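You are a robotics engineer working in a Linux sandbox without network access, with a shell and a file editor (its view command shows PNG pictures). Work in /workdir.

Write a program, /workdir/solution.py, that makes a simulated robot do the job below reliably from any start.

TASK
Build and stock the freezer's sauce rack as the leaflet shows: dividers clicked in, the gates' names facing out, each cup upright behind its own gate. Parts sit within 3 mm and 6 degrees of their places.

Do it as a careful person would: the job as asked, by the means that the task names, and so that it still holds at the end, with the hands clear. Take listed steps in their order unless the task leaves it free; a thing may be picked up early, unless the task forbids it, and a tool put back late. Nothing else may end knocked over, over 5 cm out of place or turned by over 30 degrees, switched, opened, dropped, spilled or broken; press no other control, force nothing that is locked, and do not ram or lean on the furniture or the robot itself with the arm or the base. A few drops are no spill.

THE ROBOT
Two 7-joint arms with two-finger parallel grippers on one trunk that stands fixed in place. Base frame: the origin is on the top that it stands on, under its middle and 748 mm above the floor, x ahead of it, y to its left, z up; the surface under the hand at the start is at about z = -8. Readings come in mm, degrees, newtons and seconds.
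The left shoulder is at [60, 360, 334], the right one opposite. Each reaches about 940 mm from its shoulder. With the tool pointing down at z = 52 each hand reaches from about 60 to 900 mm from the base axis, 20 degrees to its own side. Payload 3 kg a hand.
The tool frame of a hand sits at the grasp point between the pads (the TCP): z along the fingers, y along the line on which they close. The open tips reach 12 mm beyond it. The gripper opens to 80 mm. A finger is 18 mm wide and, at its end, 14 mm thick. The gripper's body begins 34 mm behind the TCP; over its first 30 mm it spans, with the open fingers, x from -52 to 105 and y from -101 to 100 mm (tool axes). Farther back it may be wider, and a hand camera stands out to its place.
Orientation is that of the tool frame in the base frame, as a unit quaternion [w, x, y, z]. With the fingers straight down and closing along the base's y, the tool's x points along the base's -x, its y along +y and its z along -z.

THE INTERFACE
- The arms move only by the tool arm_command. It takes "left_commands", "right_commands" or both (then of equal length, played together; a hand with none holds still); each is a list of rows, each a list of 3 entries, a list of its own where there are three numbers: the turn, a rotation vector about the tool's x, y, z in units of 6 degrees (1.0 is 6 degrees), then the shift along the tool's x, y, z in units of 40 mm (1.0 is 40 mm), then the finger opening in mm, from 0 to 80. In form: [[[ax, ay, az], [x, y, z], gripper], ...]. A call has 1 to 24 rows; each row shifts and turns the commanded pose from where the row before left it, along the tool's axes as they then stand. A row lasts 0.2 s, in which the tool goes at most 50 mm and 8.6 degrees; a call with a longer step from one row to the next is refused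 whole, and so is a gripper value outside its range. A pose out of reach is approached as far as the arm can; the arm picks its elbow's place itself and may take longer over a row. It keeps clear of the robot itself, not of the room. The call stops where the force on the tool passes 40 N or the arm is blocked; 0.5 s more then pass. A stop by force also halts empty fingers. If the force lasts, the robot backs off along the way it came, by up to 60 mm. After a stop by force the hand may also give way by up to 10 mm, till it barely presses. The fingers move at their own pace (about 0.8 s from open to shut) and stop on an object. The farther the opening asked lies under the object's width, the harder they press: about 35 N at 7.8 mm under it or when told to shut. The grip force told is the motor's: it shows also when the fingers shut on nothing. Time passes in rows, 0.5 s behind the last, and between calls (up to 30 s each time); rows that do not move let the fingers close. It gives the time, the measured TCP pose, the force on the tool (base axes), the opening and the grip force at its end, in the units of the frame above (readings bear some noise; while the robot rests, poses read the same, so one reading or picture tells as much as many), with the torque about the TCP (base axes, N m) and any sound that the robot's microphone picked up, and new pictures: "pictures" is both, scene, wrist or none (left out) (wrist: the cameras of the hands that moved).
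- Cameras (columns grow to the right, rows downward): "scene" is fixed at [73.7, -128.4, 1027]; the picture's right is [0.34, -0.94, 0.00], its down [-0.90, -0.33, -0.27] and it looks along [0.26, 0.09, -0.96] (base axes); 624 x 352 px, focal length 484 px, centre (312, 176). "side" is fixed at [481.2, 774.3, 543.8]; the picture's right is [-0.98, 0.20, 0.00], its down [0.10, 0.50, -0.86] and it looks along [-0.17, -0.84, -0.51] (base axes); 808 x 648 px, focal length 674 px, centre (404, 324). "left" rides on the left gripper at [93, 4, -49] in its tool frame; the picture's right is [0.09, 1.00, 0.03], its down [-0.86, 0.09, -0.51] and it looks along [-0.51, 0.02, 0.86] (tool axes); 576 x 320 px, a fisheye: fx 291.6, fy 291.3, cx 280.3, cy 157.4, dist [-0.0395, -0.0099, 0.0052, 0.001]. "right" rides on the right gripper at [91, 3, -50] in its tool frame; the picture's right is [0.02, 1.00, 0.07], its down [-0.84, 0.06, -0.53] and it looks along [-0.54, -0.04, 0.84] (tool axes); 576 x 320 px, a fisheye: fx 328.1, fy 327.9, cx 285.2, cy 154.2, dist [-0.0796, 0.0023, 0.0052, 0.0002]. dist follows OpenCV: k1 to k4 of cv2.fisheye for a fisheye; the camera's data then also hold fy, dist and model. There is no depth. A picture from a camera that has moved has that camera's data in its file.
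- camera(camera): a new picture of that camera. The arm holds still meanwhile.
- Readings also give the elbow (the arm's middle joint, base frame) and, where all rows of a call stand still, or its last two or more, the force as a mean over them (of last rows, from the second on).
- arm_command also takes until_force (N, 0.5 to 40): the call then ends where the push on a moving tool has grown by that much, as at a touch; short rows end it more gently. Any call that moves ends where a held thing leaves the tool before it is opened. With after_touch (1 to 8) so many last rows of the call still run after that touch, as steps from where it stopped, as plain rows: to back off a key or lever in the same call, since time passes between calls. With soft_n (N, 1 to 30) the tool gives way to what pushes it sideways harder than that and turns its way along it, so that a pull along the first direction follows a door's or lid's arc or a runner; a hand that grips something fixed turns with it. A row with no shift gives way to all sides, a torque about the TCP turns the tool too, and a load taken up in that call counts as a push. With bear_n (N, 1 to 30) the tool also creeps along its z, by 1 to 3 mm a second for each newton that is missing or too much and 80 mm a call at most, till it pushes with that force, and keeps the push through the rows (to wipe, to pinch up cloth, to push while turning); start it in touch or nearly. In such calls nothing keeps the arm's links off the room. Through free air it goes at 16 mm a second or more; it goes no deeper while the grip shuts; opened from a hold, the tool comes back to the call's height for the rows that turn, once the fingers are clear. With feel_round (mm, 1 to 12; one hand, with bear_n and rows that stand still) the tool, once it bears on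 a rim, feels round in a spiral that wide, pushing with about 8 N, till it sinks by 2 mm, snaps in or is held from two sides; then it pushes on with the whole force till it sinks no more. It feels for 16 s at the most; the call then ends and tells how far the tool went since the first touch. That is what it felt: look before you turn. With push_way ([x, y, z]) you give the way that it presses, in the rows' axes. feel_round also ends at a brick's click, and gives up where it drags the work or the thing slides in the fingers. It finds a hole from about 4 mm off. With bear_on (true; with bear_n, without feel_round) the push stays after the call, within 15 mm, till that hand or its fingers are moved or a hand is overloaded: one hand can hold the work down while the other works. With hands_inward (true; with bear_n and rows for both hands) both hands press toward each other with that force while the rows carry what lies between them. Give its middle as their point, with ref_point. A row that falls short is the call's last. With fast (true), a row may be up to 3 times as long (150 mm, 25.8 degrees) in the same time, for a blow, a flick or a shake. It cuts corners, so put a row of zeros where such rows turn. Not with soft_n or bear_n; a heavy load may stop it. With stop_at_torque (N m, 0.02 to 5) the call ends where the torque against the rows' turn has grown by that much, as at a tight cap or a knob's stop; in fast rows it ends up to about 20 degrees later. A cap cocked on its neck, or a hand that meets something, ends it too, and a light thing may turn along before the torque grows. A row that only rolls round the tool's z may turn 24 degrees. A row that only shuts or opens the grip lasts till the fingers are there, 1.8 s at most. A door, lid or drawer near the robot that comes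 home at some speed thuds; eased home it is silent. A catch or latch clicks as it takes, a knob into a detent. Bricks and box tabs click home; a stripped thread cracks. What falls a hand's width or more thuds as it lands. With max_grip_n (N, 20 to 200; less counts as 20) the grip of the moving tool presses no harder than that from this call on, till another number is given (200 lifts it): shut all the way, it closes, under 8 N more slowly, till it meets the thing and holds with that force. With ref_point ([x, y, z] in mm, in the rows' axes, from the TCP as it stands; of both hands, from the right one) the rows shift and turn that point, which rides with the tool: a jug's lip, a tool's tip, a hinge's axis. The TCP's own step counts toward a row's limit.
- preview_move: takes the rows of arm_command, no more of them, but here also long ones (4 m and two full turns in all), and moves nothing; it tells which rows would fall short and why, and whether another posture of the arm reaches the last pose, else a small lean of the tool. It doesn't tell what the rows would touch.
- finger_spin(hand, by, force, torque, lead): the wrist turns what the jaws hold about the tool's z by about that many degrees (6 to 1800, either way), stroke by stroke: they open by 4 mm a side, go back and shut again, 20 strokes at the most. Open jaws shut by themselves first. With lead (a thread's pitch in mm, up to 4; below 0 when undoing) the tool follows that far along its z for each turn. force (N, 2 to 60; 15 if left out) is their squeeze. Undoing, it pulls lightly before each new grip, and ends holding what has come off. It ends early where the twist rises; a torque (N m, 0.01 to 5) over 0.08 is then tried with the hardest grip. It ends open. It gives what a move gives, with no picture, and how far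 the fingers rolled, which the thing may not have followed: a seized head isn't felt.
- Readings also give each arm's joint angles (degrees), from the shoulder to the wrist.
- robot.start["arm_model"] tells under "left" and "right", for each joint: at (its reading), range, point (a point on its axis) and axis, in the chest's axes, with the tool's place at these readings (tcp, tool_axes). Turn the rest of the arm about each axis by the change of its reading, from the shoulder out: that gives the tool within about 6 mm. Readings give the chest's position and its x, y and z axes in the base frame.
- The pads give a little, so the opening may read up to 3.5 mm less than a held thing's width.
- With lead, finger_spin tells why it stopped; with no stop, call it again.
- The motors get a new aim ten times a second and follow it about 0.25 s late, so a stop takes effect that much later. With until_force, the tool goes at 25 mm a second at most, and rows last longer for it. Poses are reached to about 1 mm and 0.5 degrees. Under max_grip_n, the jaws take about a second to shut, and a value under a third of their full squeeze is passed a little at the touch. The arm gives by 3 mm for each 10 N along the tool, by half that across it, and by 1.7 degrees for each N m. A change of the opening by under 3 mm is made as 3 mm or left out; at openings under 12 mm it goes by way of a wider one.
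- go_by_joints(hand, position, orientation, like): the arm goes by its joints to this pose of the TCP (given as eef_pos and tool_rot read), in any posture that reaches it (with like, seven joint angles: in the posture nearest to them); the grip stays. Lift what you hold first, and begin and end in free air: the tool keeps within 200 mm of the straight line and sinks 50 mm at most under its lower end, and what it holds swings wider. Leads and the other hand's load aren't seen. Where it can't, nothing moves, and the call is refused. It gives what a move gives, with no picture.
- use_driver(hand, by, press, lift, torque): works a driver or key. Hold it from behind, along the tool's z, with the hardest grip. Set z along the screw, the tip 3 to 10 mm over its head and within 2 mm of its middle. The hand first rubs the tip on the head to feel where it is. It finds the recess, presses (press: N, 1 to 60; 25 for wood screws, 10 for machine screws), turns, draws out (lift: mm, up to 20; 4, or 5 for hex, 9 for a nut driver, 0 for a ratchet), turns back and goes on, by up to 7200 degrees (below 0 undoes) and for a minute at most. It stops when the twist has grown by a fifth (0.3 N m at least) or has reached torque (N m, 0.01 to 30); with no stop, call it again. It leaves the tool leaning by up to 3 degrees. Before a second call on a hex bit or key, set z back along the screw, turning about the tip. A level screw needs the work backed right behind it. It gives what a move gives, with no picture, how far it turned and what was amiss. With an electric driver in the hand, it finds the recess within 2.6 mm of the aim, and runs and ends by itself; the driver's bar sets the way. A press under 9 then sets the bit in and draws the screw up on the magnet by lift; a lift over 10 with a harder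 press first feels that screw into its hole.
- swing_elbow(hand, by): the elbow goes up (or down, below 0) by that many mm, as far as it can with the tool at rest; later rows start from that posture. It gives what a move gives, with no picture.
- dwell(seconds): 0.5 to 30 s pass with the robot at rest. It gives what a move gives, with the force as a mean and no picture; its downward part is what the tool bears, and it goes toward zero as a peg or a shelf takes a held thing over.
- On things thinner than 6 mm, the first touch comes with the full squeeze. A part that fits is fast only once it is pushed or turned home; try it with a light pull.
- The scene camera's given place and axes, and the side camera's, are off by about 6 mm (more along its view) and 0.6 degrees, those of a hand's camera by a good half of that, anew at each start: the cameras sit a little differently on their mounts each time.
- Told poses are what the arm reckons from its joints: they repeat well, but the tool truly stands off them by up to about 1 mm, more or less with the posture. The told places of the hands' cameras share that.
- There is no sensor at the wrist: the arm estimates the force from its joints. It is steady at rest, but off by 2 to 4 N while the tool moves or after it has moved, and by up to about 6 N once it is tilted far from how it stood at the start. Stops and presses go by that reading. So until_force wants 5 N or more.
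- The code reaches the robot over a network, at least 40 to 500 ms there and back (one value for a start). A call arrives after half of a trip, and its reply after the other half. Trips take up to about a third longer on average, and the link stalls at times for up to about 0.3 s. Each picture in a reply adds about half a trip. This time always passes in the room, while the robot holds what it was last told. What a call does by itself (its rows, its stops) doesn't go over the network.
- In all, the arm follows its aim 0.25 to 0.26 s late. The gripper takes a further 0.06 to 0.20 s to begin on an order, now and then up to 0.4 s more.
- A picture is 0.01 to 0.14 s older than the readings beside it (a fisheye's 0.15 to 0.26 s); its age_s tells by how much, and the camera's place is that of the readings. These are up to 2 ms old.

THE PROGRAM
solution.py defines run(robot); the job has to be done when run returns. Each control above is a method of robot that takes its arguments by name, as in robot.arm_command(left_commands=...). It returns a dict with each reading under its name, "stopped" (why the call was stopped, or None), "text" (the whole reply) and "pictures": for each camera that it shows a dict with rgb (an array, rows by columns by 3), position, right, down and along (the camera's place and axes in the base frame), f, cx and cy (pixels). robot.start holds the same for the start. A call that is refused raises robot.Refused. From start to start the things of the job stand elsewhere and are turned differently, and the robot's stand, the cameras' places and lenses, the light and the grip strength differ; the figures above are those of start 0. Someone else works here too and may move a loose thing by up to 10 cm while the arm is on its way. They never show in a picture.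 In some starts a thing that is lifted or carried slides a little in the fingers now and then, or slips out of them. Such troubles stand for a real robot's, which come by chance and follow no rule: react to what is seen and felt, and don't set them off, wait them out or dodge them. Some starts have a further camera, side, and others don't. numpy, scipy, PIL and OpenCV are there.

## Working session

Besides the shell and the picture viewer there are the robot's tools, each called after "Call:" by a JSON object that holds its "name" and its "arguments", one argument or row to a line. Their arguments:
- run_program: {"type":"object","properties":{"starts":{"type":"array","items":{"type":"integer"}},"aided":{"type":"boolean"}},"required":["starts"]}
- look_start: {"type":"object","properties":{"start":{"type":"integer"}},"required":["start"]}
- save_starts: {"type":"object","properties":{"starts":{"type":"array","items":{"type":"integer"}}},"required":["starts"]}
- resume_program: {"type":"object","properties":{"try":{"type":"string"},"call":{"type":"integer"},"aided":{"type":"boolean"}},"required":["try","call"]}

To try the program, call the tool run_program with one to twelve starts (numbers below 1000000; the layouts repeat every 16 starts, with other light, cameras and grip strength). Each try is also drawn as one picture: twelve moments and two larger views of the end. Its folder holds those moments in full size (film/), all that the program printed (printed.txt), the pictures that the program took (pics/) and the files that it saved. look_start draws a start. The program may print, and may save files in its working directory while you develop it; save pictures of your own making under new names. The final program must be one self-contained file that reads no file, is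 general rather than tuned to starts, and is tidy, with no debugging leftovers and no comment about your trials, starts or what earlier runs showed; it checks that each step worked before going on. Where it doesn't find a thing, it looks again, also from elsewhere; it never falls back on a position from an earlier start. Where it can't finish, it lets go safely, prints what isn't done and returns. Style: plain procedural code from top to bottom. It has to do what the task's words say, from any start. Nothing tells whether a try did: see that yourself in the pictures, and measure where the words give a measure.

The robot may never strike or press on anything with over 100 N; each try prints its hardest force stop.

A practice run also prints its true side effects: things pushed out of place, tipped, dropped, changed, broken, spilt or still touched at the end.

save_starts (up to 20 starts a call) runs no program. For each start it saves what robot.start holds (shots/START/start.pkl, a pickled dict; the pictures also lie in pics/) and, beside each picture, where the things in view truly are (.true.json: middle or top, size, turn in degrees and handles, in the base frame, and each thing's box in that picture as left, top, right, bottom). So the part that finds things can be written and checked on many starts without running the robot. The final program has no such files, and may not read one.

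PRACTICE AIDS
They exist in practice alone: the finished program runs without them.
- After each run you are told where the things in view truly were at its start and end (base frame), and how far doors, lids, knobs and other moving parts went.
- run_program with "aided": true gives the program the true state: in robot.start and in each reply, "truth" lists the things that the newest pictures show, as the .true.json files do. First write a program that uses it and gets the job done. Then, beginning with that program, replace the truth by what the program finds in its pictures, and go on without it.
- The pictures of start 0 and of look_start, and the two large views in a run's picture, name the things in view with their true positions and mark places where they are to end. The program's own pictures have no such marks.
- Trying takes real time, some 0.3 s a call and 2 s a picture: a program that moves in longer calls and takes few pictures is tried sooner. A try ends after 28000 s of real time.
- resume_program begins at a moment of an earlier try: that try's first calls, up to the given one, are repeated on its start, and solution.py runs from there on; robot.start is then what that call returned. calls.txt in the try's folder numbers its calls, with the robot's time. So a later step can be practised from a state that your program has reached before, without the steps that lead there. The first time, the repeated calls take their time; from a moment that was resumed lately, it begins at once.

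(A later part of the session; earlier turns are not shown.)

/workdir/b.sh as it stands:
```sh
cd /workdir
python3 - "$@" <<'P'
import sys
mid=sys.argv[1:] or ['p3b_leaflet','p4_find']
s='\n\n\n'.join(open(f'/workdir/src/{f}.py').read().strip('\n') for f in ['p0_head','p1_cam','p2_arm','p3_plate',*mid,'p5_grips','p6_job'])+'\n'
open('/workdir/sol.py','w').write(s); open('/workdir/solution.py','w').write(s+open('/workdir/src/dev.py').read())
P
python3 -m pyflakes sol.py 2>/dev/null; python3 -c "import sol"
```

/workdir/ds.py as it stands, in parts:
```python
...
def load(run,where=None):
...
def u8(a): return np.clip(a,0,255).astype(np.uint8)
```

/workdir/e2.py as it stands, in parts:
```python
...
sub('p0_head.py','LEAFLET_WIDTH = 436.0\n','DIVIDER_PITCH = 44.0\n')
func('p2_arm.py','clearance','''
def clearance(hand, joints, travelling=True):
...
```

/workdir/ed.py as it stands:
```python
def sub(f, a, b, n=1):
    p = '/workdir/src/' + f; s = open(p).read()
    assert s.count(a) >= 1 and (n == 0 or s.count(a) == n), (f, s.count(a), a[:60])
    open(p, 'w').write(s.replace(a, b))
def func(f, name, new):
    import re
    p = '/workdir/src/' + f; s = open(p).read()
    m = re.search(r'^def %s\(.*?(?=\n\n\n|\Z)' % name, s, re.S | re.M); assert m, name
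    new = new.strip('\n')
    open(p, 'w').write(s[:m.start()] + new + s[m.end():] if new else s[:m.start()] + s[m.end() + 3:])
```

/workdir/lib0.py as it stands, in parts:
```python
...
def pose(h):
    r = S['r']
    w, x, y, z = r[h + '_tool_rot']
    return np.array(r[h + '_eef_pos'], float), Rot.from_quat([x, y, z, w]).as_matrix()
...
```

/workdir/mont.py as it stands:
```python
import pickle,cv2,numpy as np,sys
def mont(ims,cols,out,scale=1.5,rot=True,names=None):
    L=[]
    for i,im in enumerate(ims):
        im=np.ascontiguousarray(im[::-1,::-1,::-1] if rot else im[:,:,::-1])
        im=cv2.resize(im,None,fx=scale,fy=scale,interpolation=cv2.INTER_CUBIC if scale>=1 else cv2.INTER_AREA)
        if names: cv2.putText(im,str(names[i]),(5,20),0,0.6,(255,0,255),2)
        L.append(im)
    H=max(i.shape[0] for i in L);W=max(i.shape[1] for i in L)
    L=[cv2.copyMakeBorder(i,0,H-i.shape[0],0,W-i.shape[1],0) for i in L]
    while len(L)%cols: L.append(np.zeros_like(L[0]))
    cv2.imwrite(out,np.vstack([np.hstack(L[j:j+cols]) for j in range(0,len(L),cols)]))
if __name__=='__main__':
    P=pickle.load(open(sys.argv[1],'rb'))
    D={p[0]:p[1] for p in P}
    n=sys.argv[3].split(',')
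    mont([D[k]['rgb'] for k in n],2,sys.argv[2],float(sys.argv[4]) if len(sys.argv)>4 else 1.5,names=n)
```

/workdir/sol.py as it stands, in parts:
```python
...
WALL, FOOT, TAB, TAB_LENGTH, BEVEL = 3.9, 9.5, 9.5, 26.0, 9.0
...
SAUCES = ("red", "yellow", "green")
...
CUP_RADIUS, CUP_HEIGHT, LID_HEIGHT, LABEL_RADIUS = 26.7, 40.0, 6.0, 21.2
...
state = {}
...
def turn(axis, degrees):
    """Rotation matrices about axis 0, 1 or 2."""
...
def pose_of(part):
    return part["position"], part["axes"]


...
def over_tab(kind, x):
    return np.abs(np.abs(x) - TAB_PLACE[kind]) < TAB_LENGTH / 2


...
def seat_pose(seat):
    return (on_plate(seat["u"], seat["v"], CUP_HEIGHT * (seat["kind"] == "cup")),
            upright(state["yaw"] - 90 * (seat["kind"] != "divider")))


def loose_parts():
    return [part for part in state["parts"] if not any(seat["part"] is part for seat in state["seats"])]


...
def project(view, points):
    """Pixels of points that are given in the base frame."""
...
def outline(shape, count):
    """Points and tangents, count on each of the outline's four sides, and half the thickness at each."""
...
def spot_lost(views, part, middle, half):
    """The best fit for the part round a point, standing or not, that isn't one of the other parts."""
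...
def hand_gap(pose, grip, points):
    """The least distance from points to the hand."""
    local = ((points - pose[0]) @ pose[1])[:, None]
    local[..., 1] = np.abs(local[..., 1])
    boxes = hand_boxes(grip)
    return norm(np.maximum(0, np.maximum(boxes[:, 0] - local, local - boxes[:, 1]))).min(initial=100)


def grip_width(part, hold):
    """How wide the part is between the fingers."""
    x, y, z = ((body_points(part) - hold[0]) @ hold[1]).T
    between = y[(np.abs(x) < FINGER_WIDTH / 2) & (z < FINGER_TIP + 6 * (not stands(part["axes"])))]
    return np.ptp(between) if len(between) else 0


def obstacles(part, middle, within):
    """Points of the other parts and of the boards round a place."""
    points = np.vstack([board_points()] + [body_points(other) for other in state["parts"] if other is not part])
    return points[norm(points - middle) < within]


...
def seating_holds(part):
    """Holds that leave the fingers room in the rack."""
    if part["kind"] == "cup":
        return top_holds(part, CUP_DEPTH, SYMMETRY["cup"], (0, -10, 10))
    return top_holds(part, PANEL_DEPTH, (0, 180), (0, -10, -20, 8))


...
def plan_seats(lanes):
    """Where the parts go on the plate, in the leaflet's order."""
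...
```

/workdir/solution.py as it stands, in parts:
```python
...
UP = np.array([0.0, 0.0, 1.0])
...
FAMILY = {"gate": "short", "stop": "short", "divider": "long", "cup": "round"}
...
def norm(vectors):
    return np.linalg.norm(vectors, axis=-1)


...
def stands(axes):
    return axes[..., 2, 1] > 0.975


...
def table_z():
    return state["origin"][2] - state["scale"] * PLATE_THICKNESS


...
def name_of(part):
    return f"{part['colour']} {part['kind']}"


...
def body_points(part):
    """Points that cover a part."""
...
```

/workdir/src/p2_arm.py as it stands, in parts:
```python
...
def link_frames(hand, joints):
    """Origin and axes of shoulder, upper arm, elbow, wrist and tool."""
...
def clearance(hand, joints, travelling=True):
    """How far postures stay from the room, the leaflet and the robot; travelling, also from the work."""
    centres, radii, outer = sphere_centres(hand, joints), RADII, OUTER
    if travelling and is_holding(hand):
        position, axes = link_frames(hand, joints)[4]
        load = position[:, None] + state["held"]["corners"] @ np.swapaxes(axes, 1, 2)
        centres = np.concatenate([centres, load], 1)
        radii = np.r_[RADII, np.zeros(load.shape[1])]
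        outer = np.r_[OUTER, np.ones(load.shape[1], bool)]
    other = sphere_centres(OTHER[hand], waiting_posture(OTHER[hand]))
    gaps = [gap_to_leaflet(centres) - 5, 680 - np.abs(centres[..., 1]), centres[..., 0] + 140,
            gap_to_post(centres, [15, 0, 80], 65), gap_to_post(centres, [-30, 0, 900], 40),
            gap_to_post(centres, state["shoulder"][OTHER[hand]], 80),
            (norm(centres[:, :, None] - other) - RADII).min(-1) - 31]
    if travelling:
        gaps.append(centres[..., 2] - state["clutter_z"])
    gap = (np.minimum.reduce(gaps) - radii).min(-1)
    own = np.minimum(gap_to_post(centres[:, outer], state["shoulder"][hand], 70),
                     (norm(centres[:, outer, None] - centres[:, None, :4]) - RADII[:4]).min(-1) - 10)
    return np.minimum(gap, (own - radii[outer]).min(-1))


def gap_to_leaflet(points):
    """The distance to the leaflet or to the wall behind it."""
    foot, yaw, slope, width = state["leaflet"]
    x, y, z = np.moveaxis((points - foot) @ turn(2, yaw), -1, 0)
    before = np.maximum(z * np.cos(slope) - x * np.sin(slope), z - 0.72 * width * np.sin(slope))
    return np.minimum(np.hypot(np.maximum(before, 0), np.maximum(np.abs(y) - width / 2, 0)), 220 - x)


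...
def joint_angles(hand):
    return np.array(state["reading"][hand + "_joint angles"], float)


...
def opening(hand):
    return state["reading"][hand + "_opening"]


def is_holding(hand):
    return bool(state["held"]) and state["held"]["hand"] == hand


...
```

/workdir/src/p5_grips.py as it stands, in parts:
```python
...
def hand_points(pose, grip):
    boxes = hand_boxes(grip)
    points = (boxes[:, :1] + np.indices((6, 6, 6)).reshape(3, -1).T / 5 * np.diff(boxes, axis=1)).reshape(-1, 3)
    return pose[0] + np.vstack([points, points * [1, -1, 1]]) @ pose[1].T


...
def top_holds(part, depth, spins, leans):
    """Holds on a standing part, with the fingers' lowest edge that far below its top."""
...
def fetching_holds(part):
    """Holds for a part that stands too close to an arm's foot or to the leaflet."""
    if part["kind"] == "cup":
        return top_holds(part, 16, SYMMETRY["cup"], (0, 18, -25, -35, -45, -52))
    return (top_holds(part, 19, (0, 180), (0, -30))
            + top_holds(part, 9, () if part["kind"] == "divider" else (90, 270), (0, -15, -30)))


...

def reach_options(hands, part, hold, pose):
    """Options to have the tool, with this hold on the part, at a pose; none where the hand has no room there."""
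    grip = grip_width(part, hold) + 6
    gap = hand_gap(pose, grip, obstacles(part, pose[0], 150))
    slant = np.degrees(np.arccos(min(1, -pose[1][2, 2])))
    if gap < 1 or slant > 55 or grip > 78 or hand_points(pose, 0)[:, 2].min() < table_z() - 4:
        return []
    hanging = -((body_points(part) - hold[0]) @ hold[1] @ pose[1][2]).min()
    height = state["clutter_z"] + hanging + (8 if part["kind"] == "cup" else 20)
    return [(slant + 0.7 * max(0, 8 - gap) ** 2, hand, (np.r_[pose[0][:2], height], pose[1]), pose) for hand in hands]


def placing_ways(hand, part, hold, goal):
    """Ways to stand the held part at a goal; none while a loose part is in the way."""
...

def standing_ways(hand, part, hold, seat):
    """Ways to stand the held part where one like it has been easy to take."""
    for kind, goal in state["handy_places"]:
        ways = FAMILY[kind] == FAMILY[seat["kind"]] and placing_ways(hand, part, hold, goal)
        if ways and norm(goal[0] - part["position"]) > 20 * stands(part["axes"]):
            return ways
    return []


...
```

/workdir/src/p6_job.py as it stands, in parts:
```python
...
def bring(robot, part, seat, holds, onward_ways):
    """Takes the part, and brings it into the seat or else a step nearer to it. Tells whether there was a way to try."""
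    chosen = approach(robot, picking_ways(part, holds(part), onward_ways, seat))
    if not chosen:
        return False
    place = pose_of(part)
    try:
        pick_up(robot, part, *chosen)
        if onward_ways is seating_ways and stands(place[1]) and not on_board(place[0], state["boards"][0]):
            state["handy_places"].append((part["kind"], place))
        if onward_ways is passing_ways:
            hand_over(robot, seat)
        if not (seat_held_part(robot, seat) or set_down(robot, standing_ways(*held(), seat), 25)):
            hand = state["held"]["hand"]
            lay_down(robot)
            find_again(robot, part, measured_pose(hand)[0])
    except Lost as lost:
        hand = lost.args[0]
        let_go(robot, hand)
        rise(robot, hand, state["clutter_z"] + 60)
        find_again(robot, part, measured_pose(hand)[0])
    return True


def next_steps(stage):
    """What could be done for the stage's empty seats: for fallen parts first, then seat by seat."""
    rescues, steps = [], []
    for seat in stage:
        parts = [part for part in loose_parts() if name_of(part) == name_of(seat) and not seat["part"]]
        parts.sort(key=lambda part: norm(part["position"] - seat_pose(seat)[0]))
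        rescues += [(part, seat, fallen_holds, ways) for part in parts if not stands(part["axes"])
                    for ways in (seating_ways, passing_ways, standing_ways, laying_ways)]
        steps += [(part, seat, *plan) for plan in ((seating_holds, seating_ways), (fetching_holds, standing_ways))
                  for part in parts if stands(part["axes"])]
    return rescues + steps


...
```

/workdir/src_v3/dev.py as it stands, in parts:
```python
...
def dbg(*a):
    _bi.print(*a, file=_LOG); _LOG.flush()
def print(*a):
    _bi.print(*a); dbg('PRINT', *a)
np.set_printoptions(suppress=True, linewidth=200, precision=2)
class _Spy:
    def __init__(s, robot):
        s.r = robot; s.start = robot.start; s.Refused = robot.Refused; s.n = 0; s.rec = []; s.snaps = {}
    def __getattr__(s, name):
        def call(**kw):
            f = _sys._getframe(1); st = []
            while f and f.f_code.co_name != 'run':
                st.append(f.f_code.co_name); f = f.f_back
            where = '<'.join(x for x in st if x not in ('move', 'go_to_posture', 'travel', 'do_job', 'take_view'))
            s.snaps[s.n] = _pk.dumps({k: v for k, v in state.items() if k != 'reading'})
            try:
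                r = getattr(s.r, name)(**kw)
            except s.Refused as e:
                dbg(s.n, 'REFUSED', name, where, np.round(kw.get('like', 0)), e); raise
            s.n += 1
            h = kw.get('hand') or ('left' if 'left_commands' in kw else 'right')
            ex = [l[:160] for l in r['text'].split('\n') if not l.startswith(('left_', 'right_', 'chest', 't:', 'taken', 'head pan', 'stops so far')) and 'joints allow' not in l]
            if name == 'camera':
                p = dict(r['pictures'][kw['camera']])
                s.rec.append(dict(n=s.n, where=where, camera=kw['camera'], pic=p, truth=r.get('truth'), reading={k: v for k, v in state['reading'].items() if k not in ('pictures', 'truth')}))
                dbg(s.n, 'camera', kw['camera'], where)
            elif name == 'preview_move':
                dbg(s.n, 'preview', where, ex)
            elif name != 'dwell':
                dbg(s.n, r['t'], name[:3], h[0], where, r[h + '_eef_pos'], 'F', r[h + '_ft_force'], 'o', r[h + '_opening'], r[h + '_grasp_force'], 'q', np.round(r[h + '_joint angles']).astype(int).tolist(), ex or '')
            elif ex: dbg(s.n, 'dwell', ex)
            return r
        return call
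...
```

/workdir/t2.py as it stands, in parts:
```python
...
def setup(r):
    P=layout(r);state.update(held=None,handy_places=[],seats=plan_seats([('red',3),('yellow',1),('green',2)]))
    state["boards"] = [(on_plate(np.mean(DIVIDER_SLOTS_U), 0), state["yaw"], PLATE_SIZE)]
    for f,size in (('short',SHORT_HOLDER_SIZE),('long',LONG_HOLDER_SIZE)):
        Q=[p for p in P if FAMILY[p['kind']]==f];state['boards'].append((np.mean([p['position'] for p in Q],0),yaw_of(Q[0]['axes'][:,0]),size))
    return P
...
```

```bash
cd /workdir && cat > t17.py <<'E'
from t2 import *
from itertools import permutations
print([round(pickle.load(open(f,'rb'))['scale'],3) for f in glob.glob('v/lay_*.pkl')])
P=setup('010_start2')
for name,key in (('mid,front',lambda s:(abs(s['v']),s['v'],s['u'])),('mid,back',lambda s:(abs(s['v']),s['v'],-s['u'])),('right,front',lambda s:(s['v'],s['u'])),('back,mid',lambda s:(-s['u'],abs(s['v'])))):
  state['scale']=0.95;print(name)
  for cnt in permutations((1,2,3)):
    if cnt[0]<cnt[2]:continue
    S=plan_seats(list(zip(SAUCES,cnt)));state['parts']=[];out=[]
    for s in S[:10]+sorted(S[10:],key=key):
        q=dict(s,position=seat_pose(s)[0],axes=seat_pose(s)[1])
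        room=0
        if s['kind']=='cup':
          for h in seating_holds(q)[::3]:
            O=obstacles(q,h[0],150);O=O[O[:,2]>h[0][2]-12.5]
            ok=[hand_gap(h,grip_width(q,h)+e,O)>0.5 for e in range(0,20)]+[False];room=max(room,ok.index(False)-1)
          out.append(room)
        state['parts'].append(q)
    print('  ',cnt,*out)
E
python3 t17.py
```

```text
[np.float64(1.044), np.float64(1.037), np.float64(1.008), np.float64(0.99), np.float64(1.036), np.float64(1.02), np.float64(1.02), np.float64(1.009), np.float64(0.983), np.float64(0.994), np.float64(1.023), np.float64(0.994), np.float64(0.971), np.float64(0.994), np.float64(1.046), np.float64(1.03)]
mid,front
   (2, 3, 1) 19 19 19 0 19 0
   (3, 1, 2) 19 19 19 19 19 19
   (3, 2, 1) 19 19 0 19 19 19
mid,back
   (2, 3, 1) 19 19 19 0 0 19
   (3, 1, 2) 19 19 19 19 19 19
   (3, 2, 1) 19 19 0 19 19 19
right,front
   (2, 3, 1) 19 19 19 19 19 0
   (3, 1, 2) 19 19 0 19 19 19
   (3, 2, 1) 19 19 19 19 19 19
back,mid
   (2, 3, 1) 19 19 0 19 19 0
   (3, 1, 2) 19 19 19 19 19 19
   (3, 2, 1) 19 19 19 19 19 0
```

```bash
cd /workdir && python3 - <<'E'
from ed import *
func('p5_grips.py','reach_options','''
def reach_options(hands, part, hold, pose):
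    """Options to have the tool, with this hold on the part, at a pose; none where the hand has no room there."""
    grip, points = grip_width(part, hold) + 6, obstacles(part, pose[0], 150)
    gaps = np.array([hand_gap(pose, grip, points - lower * UP) for lower in (0, 5)])
    slant = np.degrees(np.arccos(min(1, -pose[1][2, 2])))
    if gaps.min() < 0.3 or slant > 55 or grip > 78 or hand_points(pose, 0)[:, 2].min() < table_z() - 4:
        return []
    hanging = -((body_points(part) - hold[0]) @ hold[1] @ pose[1][2]).min()
    above = (np.r_[pose[0][:2], state["clutter_z"] + hanging + (8 if part["kind"] == "cup" else 16)], pose[1])
    return [(slant + 0.5 * (np.maximum(0, 8 - gaps) ** 2).sum(), hand, above, pose) for hand in hands]
''')
sub('p5_grips.py','top_holds(part, 19, (0, 180), (0, -30))','top_holds(part, 16, (0, 180), (0, -15, -30))')
sub('p2_arm.py','gap_to_leaflet(centres) - 5,','gap_to_leaflet(centres) - 5 * travelling,')
sub('p6_job.py','''        steps += [(part, seat, *plan) for plan in ((seating_holds, seating_ways), (fetching_holds, standing_ways))
                  for part in parts if stands(part["axes"])]''','''        for plan in ((seating_holds, seating_ways), (fetching_holds, standing_ways), (fetching_holds, seating_ways)):
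            steps += [(part, seat, *plan) for part in parts if stands(part["axes"])]''')
func('p5_grips.py','standing_ways','''
def standing_ways(hand, part, hold, seat):
    """Ways to stand the held part where one like it has been easy to take."""
    goals = [goal for kind, goal in state["handy_places"] if FAMILY[kind] == FAMILY[seat["kind"]]]
    if stands(part["axes"]) and not state["held"] and any(norm(goal[0] - part["position"]) < 10 for goal in goals):
        return []
    return next(filter(None, (placing_ways(hand, part, hold, goal) for goal in goals)), [])
''')
s=open('src/dev.py').read()
s=s.replace("""            s.snaps[s.n] =""","""            if _DROP and name == 'go_by_joints' and is_holding(kw['hand']) and 'seat_held_part' in where and id(state['held']['part']) not in s.done:
                s.done.add(id(state['held']['part'])); hd = kw['hand']
                if s.rng.random() < _DROP.get(state['held']['part']['kind'], 0):
                    fr = float(np.clip(s.rng.uniform(-0.15, 1.1), 0, 1)); q = joint_angles(hd) + fr * (np.array(kw['like']) - joint_angles(hd))
                    p_, a_ = link_frames(hd, q)[4]; x, y, z, w = Rotation.from_matrix(a_).as_quat().tolist()
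                    s.r.go_by_joints(hand=hd, position=p_.tolist(), orientation=[w, x, y, z], like=q.tolist())
                    for g in (min(80., opening(hd) + 9), 0.):
                        r = s.r.arm_command(**{hd + '_commands': [[[0, 0, 0], [0, 0, 0], g]]})
                    s.n += 3; dbg(s.n, 'PRACTICE DROP', name_of(state['held']['part']), round(fr, 2), p_, r.get('heard'))
                    return r
            s.snaps[s.n] =""").replace("s.snaps = {}","s.snaps = {}; s.done = set(); s.rng = np.random.default_rng(int(robot.start['pictures']['left']['rgb'].sum()))").replace("class _Spy:","_DROP = {}\nclass _Spy:").replace("'do_job', 'take_view')","'do_job', 'take_view', '<genexpr>', '<listcomp>', 'fill_seats')")
open('src/dev.py','w').write(s)
E
cat > drop.sh <<'E'
cd /workdir; ./b.sh; sed -i "s/^_DROP = {}/_DROP = dict($1)/" solution.py
E
chmod +x drop.sh; ./drop.sh "divider=.4,gate=.5,stop=.5,cup=.35"; timeout 300 python3 t2.py 010_start2 013_start10 010_start3 | cut -c1-240
```

```text
2: dR9 dR13 dR27 dR57/-10 gR6 gR11 gR5 sR15 sR5 sR4 cL28 cR32 cL37 cL29 cL31 cL28 t 11
10: dL8 dR8 dR9 dR11 gR5 STANgR32 gR7 gR13 sR10 sR4 sR4 cL26 STANcL97/-35 cL23 cL29 cL30 cR64/-10 NONE [('cup', array([ 191., -155.]))] t 32
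3: dL7 dL7 dL7 dR10 gR5 gR17 gR58/-10 sR7 sL18 sR14 cL32 cL46/10 cL53/10 STANcR75/-35 cL32 cL66/10 STANcR73/-35 cL33 t 12
```

Call:
{"name": "run_program", "arguments": {
  "starts": [16,17,18,22,25,27],
  "aided": true
}}

```text
start 16: the program ran to its end; ended at 632 s after 363 calls; force stops 0; side effects: none; picture: runs/015_start16/film.png
truly, at the start (base frame, mm): red marinara gate middle [513.0, -260.0, 18.0], turned 101.0 degrees; black back stop middle [502.0, -182.0, 25.0], turned 98.0 degrees; red marinara cup middle [375.0, -282.0, 13.0], turned -88.0 degrees; red marinara cup middle [352.0, -171.0, 13.0], turned -93.0 degrees; red marinara cup middle [376.0, -367.0, 13.0], turned -75.0 degrees; yellow alfredo gate middle [444.0, -190.0, 18.0], turned -82.0 degrees; black back stop middle [455.0, -268.0, 25.0], turned -78.0 degrees; yellow alfredo cup middle [230.0, -278.0, 13.0], turned -10.0 degrees; green pesto gate middle [524.0, -338.0, 18.0], turned 98.0 degrees; black back stop middle [465.0, -346.0, 25.0], turned -82.0 degrees; green pesto cup middle [311.0, -407.0, 13.0], turned -111.0 degrees; green pesto cup middle [195.0, -156.0, 13.0], turned 93.0 degrees; white divider middle [316.0, 314.0, 17.0], turned 92.0 degrees; white divider middle [317.0, 269.0, 17.0], turned 92.0 degrees; white divider middle [319.0, 224.0, 17.0], turned 92.0 degrees; white divider middle [320.0, 178.0, 17.0], turned 91.0 degrees
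truly, at the end (base frame, mm): red marinara gate middle [222.0, 54.0, 17.0], turned -83.0 degrees; black back stop middle [502.0, -182.0, 25.0], turned 98.0 degrees; red marinara cup middle [375.0, -282.0, 13.0], turned -88.0 degrees; red marinara cup middle [352.0, -171.0, 13.0], turned -93.0 degrees; red marinara cup middle [376.0, -367.0, 13.0], turned -75.0 degrees; yellow alfredo gate middle [231.0, -11.0, 24.0], turned -80.0 degrees; black back stop middle [455.0, -268.0, 25.0], turned -78.0 degrees; yellow alfredo cup middle [230.0, -278.0, 13.0], turned -10.0 degrees; green pesto gate middle [333.0, -69.0, 11.0], turned 42.0 degrees; black back stop middle [466.0, -346.0, 25.0], turned -82.0 degrees; green pesto cup middle [311.0, -407.0, 13.0], turned -111.0 degrees; green pesto cup middle [195.0, -156.0, 13.0], turned 93.0 degrees; white divider middle [313.0, 98.0, 17.0], turned 97.0 degrees; white divider middle [322.0, 34.0, 17.0], turned 97.0 degrees; white divider middle [330.0, -31.0, 17.0], turned 97.0 degrees; white divider middle [339.0, -95.0, 17.0], turned 97.0 degrees
Not done: a gate is out of reach. Not in the rack: green gate, black stop, black stop, black stop, yellow cup, red cup, red cup, red cup, green cup, green cup.

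start 17: the program ran to its end; ended at 1488 s after 820 calls; force stops 0; side effects: none; picture: runs/015_start17/film.png
truly, at the start (base frame, mm): red marinara gate middle [537.0, -186.0, 16.0], turned 94.0 degrees; black back stop middle [474.0, -113.0, 24.0], turned 94.0 degrees; red marinara cup middle [264.0, -251.0, 12.0], turned -65.0 degrees; red marinara cup middle [336.0, -342.0, 12.0], turned -37.0 degrees; red marinara cup middle [257.0, -160.0, 12.0], turned -99.0 degrees; yellow alfredo gate middle [485.0, -267.0, 16.0], turned -86.0 degrees; black back stop middle [479.0, -190.0, 24.0], turned 95.0 degrees; yellow alfredo cup middle [373.0, -234.0, 12.0], turned 87.0 degrees; green pesto gate middle [532.0, -109.0, 16.0], turned -83.0 degrees; black back stop middle [543.0, -262.0, 24.0], turned -86.0 degrees; green pesto cup middle [244.0, -354.0, 12.0], turned -21.0 degrees; green pesto cup middle [167.0, -58.0, 12.0], turned -91.0 degrees; white divider middle [331.0, 358.0, 16.0], turned 101.0 degrees; white divider middle [340.0, 314.0, 16.0], turned 101.0 degrees; white divider middle [348.0, 271.0, 16.0], turned 101.0 degrees; white divider middle [357.0, 227.0, 16.0], turned 101.0 degrees
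truly, at the end (base frame, mm): red marinara gate middle [242.0, 90.0, 16.0], turned -77.0 degrees; black back stop middle [410.0, 128.0, 37.0], turned 103.0 degrees; red marinara cup middle [326.0, 110.0, 25.0], turned 26.0 degrees; red marinara cup middle [381.0, 123.0, 25.0], turned -16.0 degrees; red marinara cup middle [272.0, 98.0, 25.0], turned -104.0 degrees; yellow alfredo gate middle [256.0, 28.0, 16.0], turned -77.0 degrees; black back stop middle [317.0, 43.0, 23.0], turned 103.0 degrees; yellow alfredo cup middle [287.0, 35.0, 25.0], turned 161.0 degrees; green pesto gate middle [271.0, -33.0, 16.0], turned -77.0 degrees; black back stop middle [386.0, -7.0, 23.0], turned 103.0 degrees; green pesto cup middle [356.0, -14.0, 25.0], turned -65.0 degrees; green pesto cup middle [302.0, -25.0, 25.0], turned -41.0 degrees; white divider middle [326.0, 143.0, 16.0], turned 103.0 degrees; white divider middle [341.0, 81.0, 16.0], turned 103.0 degrees; white divider middle [356.0, 19.0, 16.0], turned 103.0 degrees; white divider middle [370.0, -43.0, 16.0], turned 103.0 degrees

start 18: the program ran to its end; ended at 1221 s after 776 calls; force stops 0; side effects: none; picture: runs/015_start18/film.png
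truly, at the start (base frame, mm): red marinara gate middle [465.0, -225.0, 23.0], turned -77.0 degrees; black back stop middle [521.0, -211.0, 30.0], turned -77.0 degrees; red marinara cup middle [280.0, -287.0, 18.0], turned -70.0 degrees; red marinara cup middle [354.0, -168.0, 18.0], turned 26.0 degrees; red marinara cup middle [223.0, -248.0, 18.0], turned -97.0 degrees; yellow alfredo gate middle [503.0, -138.0, 23.0], turned -76.0 degrees; black back stop middle [448.0, -151.0, 30.0], turned 103.0 degrees; yellow alfredo cup middle [132.0, -147.0, 18.0], turned -71.0 degrees; green pesto gate middle [483.0, -299.0, 23.0], turned -77.0 degrees; black back stop middle [538.0, -285.0, 30.0], turned 103.0 degrees; green pesto cup middle [137.0, -72.0, 18.0], turned -104.0 degrees; green pesto cup middle [256.0, -125.0, 18.0], turned -101.0 degrees; white divider middle [267.0, 379.0, 23.0], turned 103.0 degrees; white divider middle [276.0, 337.0, 23.0], turned 102.0 degrees; white divider middle [286.0, 294.0, 23.0], turned 103.0 degrees; white divider middle [296.0, 251.0, 23.0], turned 103.0 degrees
truly, at the end (base frame, mm): red marinara gate middle [233.0, 133.0, 23.0], turned -83.0 degrees; black back stop middle [300.0, 79.0, 30.0], turned -83.0 degrees; red marinara cup middle [371.0, 150.0, 32.0], turned -23.0 degrees; red marinara cup middle [264.0, 137.0, 32.0], turned 78.0 degrees; red marinara cup middle [318.0, 144.0, 32.0], turned -34.0 degrees; yellow alfredo gate middle [240.0, 71.0, 23.0], turned -83.0 degrees; black back stop middle [403.0, 153.0, 30.0], turned 97.0 degrees; yellow alfredo cup middle [270.0, 75.0, 32.0], turned 26.0 degrees; green pesto gate middle [242.0, 8.0, 29.0], turned -80.0 degrees; black back stop middle [363.0,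 23.0, 30.0], turned 97.0 degrees; green pesto cup middle [333.0, 19.0, 32.0], turned -89.0 degrees; green pesto cup middle [276.0, 13.0, 32.0], turned -130.0 degrees; white divider middle [321.0, 175.0, 22.0], turned 97.0 degrees; white divider middle [329.0, 113.0, 22.0], turned 97.0 degrees; white divider middle [336.0, 51.0, 22.0], turned 97.0 degrees; white divider middle [344.0, -11.0, 22.0], turned 97.0 degrees

start 22: the program ran to its end; ended at 1692 s after 862 calls; force stops 1, the hardest at 40 N; side effects: none; picture: runs/015_start22/film.png
truly, at the start (base frame, mm): red marinara gate middle [562.0, -234.0, 25.0], turned -108.0 degrees; black back stop middle [586.0, -160.0, 32.0], turned 72.0 degrees; red marinara cup middle [292.0, -227.0, 20.0], turned -78.0 degrees; red marinara cup middle [186.0, -79.0, 20.0], turned -41.0 degrees; red marinara cup middle [360.0, -144.0, 20.0], turned -33.0 degrees; yellow alfredo gate middle [483.0, -291.0, 25.0], turned -108.0 degrees; black back stop middle [530.0, -142.0, 32.0], turned 72.0 degrees; yellow alfredo cup middle [230.0, -261.0, 20.0], turned 4.0 degrees; green pesto gate middle [506.0, -216.0, 25.0], turned -108.0 degrees; black back stop middle [538.0, -308.0, 32.0], turned 72.0 degrees; green pesto cup middle [365.0, -216.0, 20.0], turned -95.0 degrees; green pesto cup middle [323.0, -347.0, 20.0], turned 36.0 degrees; white divider middle [288.0, 373.0, 24.0], turned 116.0 degrees; white divider middle [308.0, 332.0, 24.0], turned 116.0 degrees; white divider middle [327.0, 292.0, 24.0], turned 116.0 degrees; white divider middle [347.0, 252.0, 24.0], turned 116.0 degrees
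truly, at the end (base frame, mm): red marinara gate middle [236.0, 63.0, 24.0], turned -76.0 degrees; black back stop middle [311.0, 15.0, 32.0], turned 103.0 degrees; red marinara cup middle [376.0, 96.0, 34.0], turned -110.0 degrees; red marinara cup middle [266.0, 70.0, 34.0], turned -13.0 degrees; red marinara cup middle [321.0, 83.0, 34.0], turned -30.0 degrees; yellow alfredo gate middle [251.0, 1.0, 24.0], turned -77.0 degrees; black back stop middle [406.0, 103.0, 32.0], turned -76.0 degrees; yellow alfredo cup middle [279.0, 7.0, 33.0], turned 106.0 degrees; green pesto gate middle [266.0, -62.0, 24.0], turned -77.0 degrees; black back stop middle [423.0, -25.0, 17.0], turned 104.0 degrees; green pesto cup middle [296.0, -55.0, 34.0], turned -41.0 degrees; green pesto cup middle [382.0, -32.0, 40.0], turned -34.0 degrees; white divider middle [321.0, 116.0, 24.0], turned 104.0 degrees; white divider middle [336.0, 54.0, 24.0], turned 103.0 degrees; white divider middle [351.0, -9.0, 24.0], turned -76.0 degrees; white divider middle [366.0, -71.0, 24.0], turned -76.0 degrees
Not done: a cup is out of reach. Not in the rack: green cup.

start 25: the program ran to its end; ended at 1598 s after 877 calls; force stops 0; side effects: none; picture: runs/015_start25/film.png
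truly, at the start (base frame, mm): red marinara gate middle [479.0, -176.0, 24.0], turned -83.0 degrees; black back stop middle [440.0, -340.0, 31.0], turned -87.0 degrees; red marinara cup middle [337.0, -266.0, 19.0], turned 36.0 degrees; red marinara cup middle [333.0, -191.0, 19.0], turned -119.0 degrees; red marinara cup middle [299.0, -400.0, 19.0], turned -156.0 degrees; yellow alfredo gate middle [430.0, -262.0, 24.0], turned -86.0 degrees; black back stop middle [420.0, -183.0, 31.0], turned -83.0 degrees; yellow alfredo cup middle [197.0, -332.0, 19.0], turned -91.0 degrees; green pesto gate middle [489.0, -254.0, 24.0], turned -82.0 degrees; black back stop middle [499.0, -333.0, 31.0], turned 97.0 degrees; green pesto cup middle [263.0, -213.0, 19.0], turned -56.0 degrees; green pesto cup middle [170.0, -114.0, 19.0], turned -83.0 degrees; white divider middle [396.0, 371.0, 23.0], turned 73.0 degrees; white divider middle [382.0, 327.0, 23.0], turned 73.0 degrees; white divider middle [368.0, 284.0, 23.0], turned 73.0 degrees; white divider middle [355.0, 240.0, 23.0], turned 73.0 degrees
truly, at the end (base frame, mm): red marinara gate middle [227.0, 45.0, 23.0], turned -84.0 degrees; black back stop middle [296.0, -12.0, 31.0], turned -84.0 degrees; red marinara cup middle [258.0, 50.0, 33.0], turned 3.0 degrees; red marinara cup middle [281.0, -76.0, 37.0], turned -146.0 degrees; red marinara cup middle [315.0, 56.0, 33.0], turned 134.0 degrees; yellow alfredo gate middle [234.0, -20.0, 23.0], turned -84.0 degrees; black back stop middle [403.0, 64.0, 31.0], turned 96.0 degrees; yellow alfredo cup middle [264.0, -15.0, 33.0], turned -130.0 degrees; green pesto gate middle [240.0, -84.0, 23.0], turned -84.0 degrees; black back stop middle [360.0, -72.0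, 31.0], turned -84.0 degrees; green pesto cup middle [337.0, -267.0, 19.0], turned -41.0 degrees; green pesto cup middle [333.0, -191.0, 19.0], turned -64.0 degrees; white divider middle [319.0, 88.0, 23.0], turned 96.0 degrees; white divider middle [326.0, 24.0, 23.0], turned 96.0 degrees; white divider middle [333.0, -41.0, 23.0], turned 96.0 degrees; white divider middle [340.0, -106.0, 23.0], turned 96.0 degrees
Not done: a cup is out of reach. Not in the rack: red cup, green cup, green cup.

start 27: the program ran to its end; ended at 3371 s after 1705 calls; force stops 5, the hardest at 54 N; side effects: none; picture: runs/015_start27/film.png
truly, at the start (base frame, mm): red marinara gate middle [423.0, -191.0, 15.0], turned 123.0 degrees; black back stop middle [457.0, -346.0, 22.0], turned 119.0 degrees; red marinara cup middle [251.0, -281.0, 10.0], turned -71.0 degrees; red marinara cup middle [301.0, -203.0, 10.0], turned -92.0 degrees; red marinara cup middle [260.0, -407.0, 10.0], turned -66.0 degrees; yellow alfredo gate middle [416.0, -284.0, 15.0], turned -58.0 degrees; black back stop middle [463.0, -253.0, 22.0], turned -57.0 degrees; yellow alfredo cup middle [172.0, -118.0, 10.0], turned -112.0 degrees; green pesto gate middle [376.0, -221.0, 15.0], turned -57.0 degrees; black back stop middle [503.0, -316.0, 22.0], turned -57.0 degrees; green pesto cup middle [356.0, -424.0, 10.0], turned -103.0 degrees; green pesto cup middle [318.0, -332.0, 10.0], turned -85.0 degrees; white divider middle [296.0, 315.0, 14.0], turned 70.0 degrees; white divider middle [282.0, 275.0, 14.0], turned 70.0 degrees; white divider middle [268.0, 234.0, 14.0], turned 70.0 degrees; white divider middle [253.0, 194.0, 14.0], turned 70.0 degrees
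truly, at the end (base frame, mm): red marinara gate middle [218.0, 15.0, 14.0], turned -83.0 degrees; black back stop middle [457.0, -346.0, 22.0], turned 119.0 degrees; red marinara cup middle [251.0, -281.0, 10.0], turned -71.0 degrees; red marinara cup middle [300.0, -203.0, 10.0], turned -91.0 degrees; red marinara cup middle [260.0, -407.0, 10.0], turned -66.0 degrees; yellow alfredo gate middle [225.0, -46.0, 14.0], turned -83.0 degrees; black back stop middle [463.0, -253.0, 22.0], turned -57.0 degrees; yellow alfredo cup middle [172.0, -118.0, 10.0], turned -112.0 degrees; green pesto gate middle [351.0, 390.0, 16.0], turned 2.0 degrees; black back stop middle [503.0, -316.0, 22.0], turned -57.0 degrees; green pesto cup middle [356.0, -424.0, 10.0], turned -103.0 degrees; green pesto cup middle [318.0, -332.0, 10.0], turned -85.0 degrees; white divider middle [304.0, 56.0, 14.0], turned 97.0 degrees; white divider middle [311.0, -5.0, 14.0], turned 97.0 degrees; white divider middle [318.0, -66.0, 14.0], turned -83.0 degrees; white divider middle [325.0, -127.0, 14.0], turned 97.0 degrees
Not done: the gates don't go into place. Not in the rack: green gate, black stop, black stop, black stop, yellow cup, red cup, red cup, red cup, green cup, green cup.
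```

```bash
cd /workdir && cat > ev.py <<'E'
# ev.py RUN [from to]: condensed events
import sys,re,pickle,numpy as np
run=sys.argv[1];a,b=map(int,sys.argv[2:4]) if len(sys.argv)>2 else (0,99999)
R={r['n']:r for r in pickle.load(open(f'runs/{run}/rec.pkl','rb'))['rec']}
out=[];last=None;n=0;cam=None;line=''
for l in open(f'runs/{run}/log.txt'):
    m=re.match(r'(\d+) ',l)
    if m:n=int(m[1])
    if not a<=n<=b:continue
    if ' camera ' in l:cam=n
    if l.startswith('SEEN'):
        m=re.match(r"SEEN \('(\w+) (\w+)', '(\w+)', array\((.*?)\), array\((.*?)\), np.float64\((.*?)\)",l)
        if not m: line+=' S-';continue
        p=np.array(eval(m[4]));y=np.array(eval(m[5]));c=p+y*{'cup':-20,'gate':11,'stop':18,'divider':10.5}[m[2]]
        T=[t for k in R if cam-15<=k<=cam for t in R[k]['truth'] or [] if t['name'].startswith(m[1]) and t['name'].endswith(m[2])]
        t=min(T,key=lambda t:np.linalg.norm(t['centre']-c)) if T else None
        line+=f" S{cam}({m[1][0]}{m[3][0]} {float(m[6]):.2f} t{np.degrees(np.arccos(np.clip(y[2],-1,1))):.0f}"+(f"/{t['tilt']} e{np.linalg.norm(t['centre']-c):.0f})" if t else f' {c.round().astype(int).tolist()})');last=None
    elif 'PRACTICE' in l: line+=' DROP'+l.split()[5]
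    elif l.startswith('BRING'): line+=f'\n{n} '+l[6:].strip();last=None
    elif l.startswith(('PRINT','Trace','CHECK')): line+='\n'+l.strip()[:150]
    else:
        if 'left the tool' in l: line+=f' SLIP{n}'
        if 'REFUSED' in l: line+=' R'
        if re.search(r'passed 40|blocked|over 40',l): line+=f' FORCE{n}'
        ph=next((k for k in('find_again','hand_over','lay_down','pick_up','follow_plate','set_down','check_seats') if k in l),None)
        if ph and ph!=last and ph!='find_again': line+=f' {ph.split("_")[0]}{n}'
        last=ph or last
        if 'close_on' in l: line+=' o'+re.search(r' o ([\d.]+)',l)[1]
        if 'snap' in l: line+=' snap'
print('\n'.join(l for l in line.split('\n') if len(sys.argv)>2 or re.search(r' S\d|DROP|hand|lay|PRINT|Trace|FORCE| R|SLIP|CHECK',l)))
E
python3 - <<'E'
from ed import *
sub('p6_job.py','    place = pose_of(part)\n','    dbg("BRING", name_of(part), holds.__name__[:4], onward_ways.__name__[:4], chosen[0][0])\n    place = pose_of(part)\n')
E
sed -i "s/        if ph and ph!=last and ph!='find_again': line+=/        if ph=='pick_up' and last!=ph and run<'016': line+='\\\\n'\n&/" ev.py
for s in 16 17 18 22 25; do echo == $s; python3 ev.py 015_start$s; done; echo; python3 ev.py 015_start27 | head -14
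```

```text
== 16
 pick131 o3.9 DROP0.34 S153(wd 1.04 t0/0 e1) S163(wd 1.03 t0/0 e1)
 pick240 o3.9 DROP0.63 S261(yg 0.93 t48/41 e4) S270(yg 0.90 t55/41 e4)
 pick301 o3.9 DROP0.8 S322(gg 0.78 t141/138 e2) S331(gg 0.68 t166/138 e8)
 pick335 o0.0 S353(gg 0.74 t85/95 e1) S362(gg 0.60 t123/95 e21)
PRINT Not done: a gate is out of reach. Not in the rack: green gate, black stop, black stop, black stop, yellow cup, red cup, red cup, red cup, green 
== 17
 pick118 o3.8 DROP0.51 S139(wd 0.80 t0/0 e8) S149(wd 0.96 t0/0 e2)
 pick243 o3.8 DROP0.51 S264(yg 0.91 t103/96 e2) S273(yg 0.97 t112/96 e2)
 pick276 S293(yg 0.92 t101/96 e2) S302(yg 0.96 t102/96 e1)
 pick305 o40.1 lay312 S327(yg 0.93 t102/96 e3) S336(yg 0.95 t103/96 e2)
 pick339 o51.4 hand346 o3.6 set355
 pick415 o3.8 DROP1.0 S435(bs 0.74 t42/0 e3) S445(bs 0.70 t41/0 e9)
 pick554 o3.8 DROP0.08 S572(bs 0.87 t93/94 e0) S581(bs 0.69 t91/94 e1)
 pick584 o50.8 hand591 o8.6 lay600 S615(bs 0.93 t99/94 e1) S624(bs 0.89 t91/94 e3)
 pick627 o51.4 hand634 o4.0 set643 follow651 check655
== 18
 pick108 o3.8 DROP0.34 S130(wd 0.97 t0/0 e1) S142(wd 0.98 t0/0 e1)
 pick191 o3.8 set196 snap follow205 check210 S229(wd 1.01 t0/0 e1) S241(wd 1.04 t0/0 e1)
 pick244 o3.8 DROP0.03 S263(rg 0.92 t99/96 e2) S272(rg 0.79 t92/96 e0)
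 pick277 o50.6 hand284 o9.0 lay294 S312(rg 0.92 t106/96 e2) S321(rg 0.94 t86/96 e0)
 pick324 o50.6 hand331 o3.8 set340
 pick415 o3.8 DROP0.01 S434(bs 1.04 t0/0 e1) S445(bs 1.05 t0/0 e0)
 pick574 o49.9 DROP0.38 S601(rt 0.84 t180/180 e2) S610(rt 0.90 t180/180 e1)
 pick613 o43.2 hand618 o49.3 set631
== 22
 pick111 o4.0 DROP0.49 S132(wd 0.96 t127/125 e1) S142(wd 0.99 t130/125 e1)
 pick147 o29.8 S165(wd 0.98 t118/113 e2) S175(wd 0.99 t121/113 e2)
 pick180 o0.0 S199(wd 0.99 t96/96 e2) S209(wd 1.00 t95/96 e1)
 pick212 o39.7 hand219 o4.0 set229 snap
 pick246 o4.0 DROP0.72 S268(wd 1.00 t100/96 e2) S278(wd 1.00 t99/96 e1)
 pick281 o39.7 hand288 o4.0 set298 snap
 pick325 o4.0 DROP0.53 S342(wd 0.98 t180/0 e4) S351(wd 0.89 t0/0 e1)
 pick440 o4.0 DROP0.46 S460(bs 0.76 t85/72 e4) S471(bs 0.70 t81/72 e2)
 pick474 o0.0 S492(bs 0.75 t73/76 e2) S503(bs 0.73 t95/76 e6)
 pick506 o51.5 lay512 S527(bs 0.91 t98/94 e1) S536(bs 0.88 t91/94 e1)
 pick539 o52.1 hand546 o4.0 set555 follow590 set593
 pick705 o51.8 DROP0.76 S733(rc 0.93 t0/0 e1) S744(rc 0.89 t0/0 e1)
 pick821 o51.8 DROP1.0 S850(gc 0.71 t65/64 e26) S861(gc 0.72 t59/64 e25)
PRINT Not done: a cup is out of reach. Not in the rack: green cup.
== 25
 pick141 o3.8 DROP1.0 S162(wd 1.01 t0/0 e1) S173(wd 1.06 t0/0 e1)
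 pick192 o3.8 DROP1.0 S211(wd 1.04 t0/0 e1) S220(wd 1.05 t0/0 e1)
 pick323 o3.8 DROP0.65 S343(bs 0.93 t95/94 e2) S352(bs 0.92 t92/94 e2)
 pick355 o56.2 lay362 S381(bs 0.94 t102/94 e1) S394(bs 0.91 t97/94 e2)
 pick397 o52.8 hand404 o4.2 set413
 pick439 o3.8 DROP0.16 S457(bs 0.90 t95/94 e1) S466(bs 0.72 t97/94 e3)
 pick469 o53.2 hand476 o9.1 lay486 S506(bs 0.96 t95/94 e2) S519(bs 0.97 t96/94 e1)
 pick522 o52.8 hand528 o4.2 set538 follow546 check551
 pick569 o52.4 DROP0.56 S597(rt 0.71 t83/81 e7) S606(rt 0.72 t80/81 e3)
 pick670 o52.4 DROP0.46 S695(rt 0.94 t180/180 e2) S708(rt 0.96 t180/180 e3)
 pick711 o45.2 hand716 o51.3 set729
 pick818 S838(gc 0.99 t0/0 e1) S851(gc 1.06 t0/0 e1)
PRINT Not done: a cup is out of reach. Not in the rack: red cup, green cup, green cup.

 pick111 o3.8 DROP0.11 S134(wd 0.95 t96/96 e1) S147(wd 0.96 t97/96 e1)
 pick150 S170(wd 0.95 t97/96 e2) S183(wd 0.96 t97/96 e1)
 pick186 S206(wd 0.95 t100/96 e2) S219(wd 0.96 t98/96 e1)
 pick222 S240(wd 0.95 t98/96 e2) S253(wd 0.96 t97/96 e1)
 pick256 S276(wd 0.95 t101/96 e2) S289(wd 0.96 t97/96 e1)
 pick292 S312(wd 0.95 t100/96 e2) S325(wd 0.96 t98/96 e1)
 pick328 S348(wd 0.95 t101/96 e2) S361(wd 0.96 t97/96 e1)
 pick364 S384(wd 0.95 t100/96 e2) S397(wd 0.96 t94/96 e1)
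 pick400 S420(wd 0.95 t100/96 e2) S433(wd 0.96 t97/96 e1)
 pick436 o37.4 hand443 o3.8 set453 snap
 pick466 o3.8 DROP0.16 S490(wd 0.86 t130/126 e1) S503(wd 0.63 t20/126 e14)
 pick781 o1.8 set786 SLIP795 follow795 S808(wd 0.85 t93/96 e1) S817(wd 0.86 t106/96 e6)
 pick820 o37.4 hand826 SLIP832 o3.8 S849(wd 0.94 t102/96 e2) S860(wd 0.98 t104/96 e2)
 pick863 o37.4 hand870 o3.8 set881 snap
```

```bash
cd /workdir && cat > fa.py <<'E'
# replays of find_again
from ds import *
import re,sys,sol
def draw(v,p,size=(300,220),col=(255,0,255)):
    im=u8(v['rgb']).copy()
    if p['kind']=='cup': L=[np.array([turn(1,a)@(r,-d,0) for a in range(0,361,10)]) for r,d in((CUP_RADIUS,0),(21,40))]
    else: o=outline(p['kind'],40)[0];o[over_tab(p['kind'],o[:,0])&(o[:,1]==0),1]=-TAB;L=[o]
    k=1 if p['kind']=='divider' else 1.6
    c=project(v,body_points(p).mean(0));im=cv2.resize(im,None,fx=k,fy=k)
    for l in L: cv2.polylines(im,[(k*project(v,p['position']+state['scale']*l@p['axes'].T)+.5).astype(np.int32)],True,col,1)
    return cv2.getRectSubPix(im,size,(float(k*c[0]),float(k*c[1])))
def cases(run):
    V=load(run);S=pickle.load(open(f'runs/{run}/rec.pkl','rb'))['snaps'];C=[];cams=[]
    for l in open(f'runs/{run}/log.txt'):
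        if ' camera ' in l: cams=cams+[int(l.split()[0])] if 'look<find_again' in l else []
        if l.startswith('SEEN'):
            m=re.match(r"SEEN \('(\w+) (\w+)', '(\w+)', array\((.*?)\), array\((.*?)\), np.float64\((.*?)\)",l)
            if m and cams:
                st=pickle.loads(S[cams[-1]-1]);vs=[v for v in V if v['n'] in cams];pos=np.array(eval(m[4]));y=np.array(eval(m[5]));c=pos+y*{'cup':-20,'gate':11,'stop':18,'divider':10.5}[m[2]]
                T=[t for v in vs for t in v['truth'] or [] if t['name'].startswith(m[1]) and t['name'].endswith(m[2])]
                P0=st['parts'];part=None
                for k in sorted(S):
                    if cams[-1]<=k<cams[-1]+60:
                        ch=[a for a,b in zip(P0,pickle.loads(S[k])['parts']) if a.get('score')!=b.get('score')]
                        if ch: part=ch[0];break
                if part is None:
                    state.update(st);part=min([p for p in P0 if name_of(p)==m[1]+' '+m[2]],key=lambda p:(any(norm((t['centre']-p['position'])[:2])<4 for v in V if v['n']>cams[0]-30 for t in v['truth'] or []),not any(p is q for q in loose_parts())))
                C.append(dict(run=run,n=cams[-1],state=st,views=vs,part=part,mid=c,score=float(m[6]),truth=min(T,key=lambda t:norm(t['centre']-c)) if T else None))
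            cams=[]
    return C
if __name__=='__main__':
    ims=[];N=[]
    for a in sys.argv[1:]:
        run,ns=a.split(':');C={c['n']:c for c in cases(run)}
        for n in map(int,ns.split(',')):
            c=C[n];state.update(c['state']);p=spot_lost(c['views'],c['part'],c['mid'],45)
            print(a,n,round(p['score'],2),body_points(p).mean(0),c['truth'] and [c['truth'][k] for k in('centre','tilt','foot_top_z')],round(state['origin'][2]))
            ims+=[draw(v,p) for v in (c['views']*2)[:3]];N+=[f'{run[9:]}:{n}']*3
    mont(ims,6,'v/a.png',1,names=N)
E
python3 fa.py 015_start16:270,331,362 015_start17:445 015_start22:471,861 015_start25:606 015_start27:147,503 015_start18:229
```

```text
015_start16:270,331,362 270 0.9 [323.  -64.3  33.5] [[324.0, -71.0, 32.0], 41, [-2.0, 65.0]] 6
015_start16:270,331,362 331 0.76 [332.7 -63.3  22.5] [[336.0, -66.0, 24.0], 138, [4.0, 43.0]] 6
015_start16:270,331,362 362 0.62 [336.8 -71.2   6.4] [[333.0, -69.0, 11.0], 95, [3.0, 20.0]] 6
015_start17:445 445 0.69 [409.7 126.4  24.7] [[410.0, 124.0, 23.0], 0, [-5.0, 51.0]] 5
015_start22:471,861 471 0.76 [480.9 -29.9  10.8] [[485.0, -28.0, 10.0], 72, [-4.0, 24.0]] 13
015_start22:471,861 861 0.72 [387.5 -31.7  17.1] [[382.0, -32.0, 40.0], 64, [-2.0, 82.0]] 13
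015_start25:606 606 0.72 [281.8 -79.2  39. ] [[281.0, -76.0, 36.0], 81, [-6.0, 78.0]] 12
015_start27:147,503 147 0.96 [264.7 137.   -5.3] [[266.0, 140.0, -6.0], 96, [-12.0, 1.0]] 4
015_start27:147,503 503 0.64 [281.7 162.7   2.5] [[282.0, 163.0, 3.0], 126, [-12.0, 19.0]] 4
015_start18:229 229 1.01 [321.6 175.8  26.4] [[321.0, 175.0, 22.0], 0, [2.0, 42.0]] 12
```

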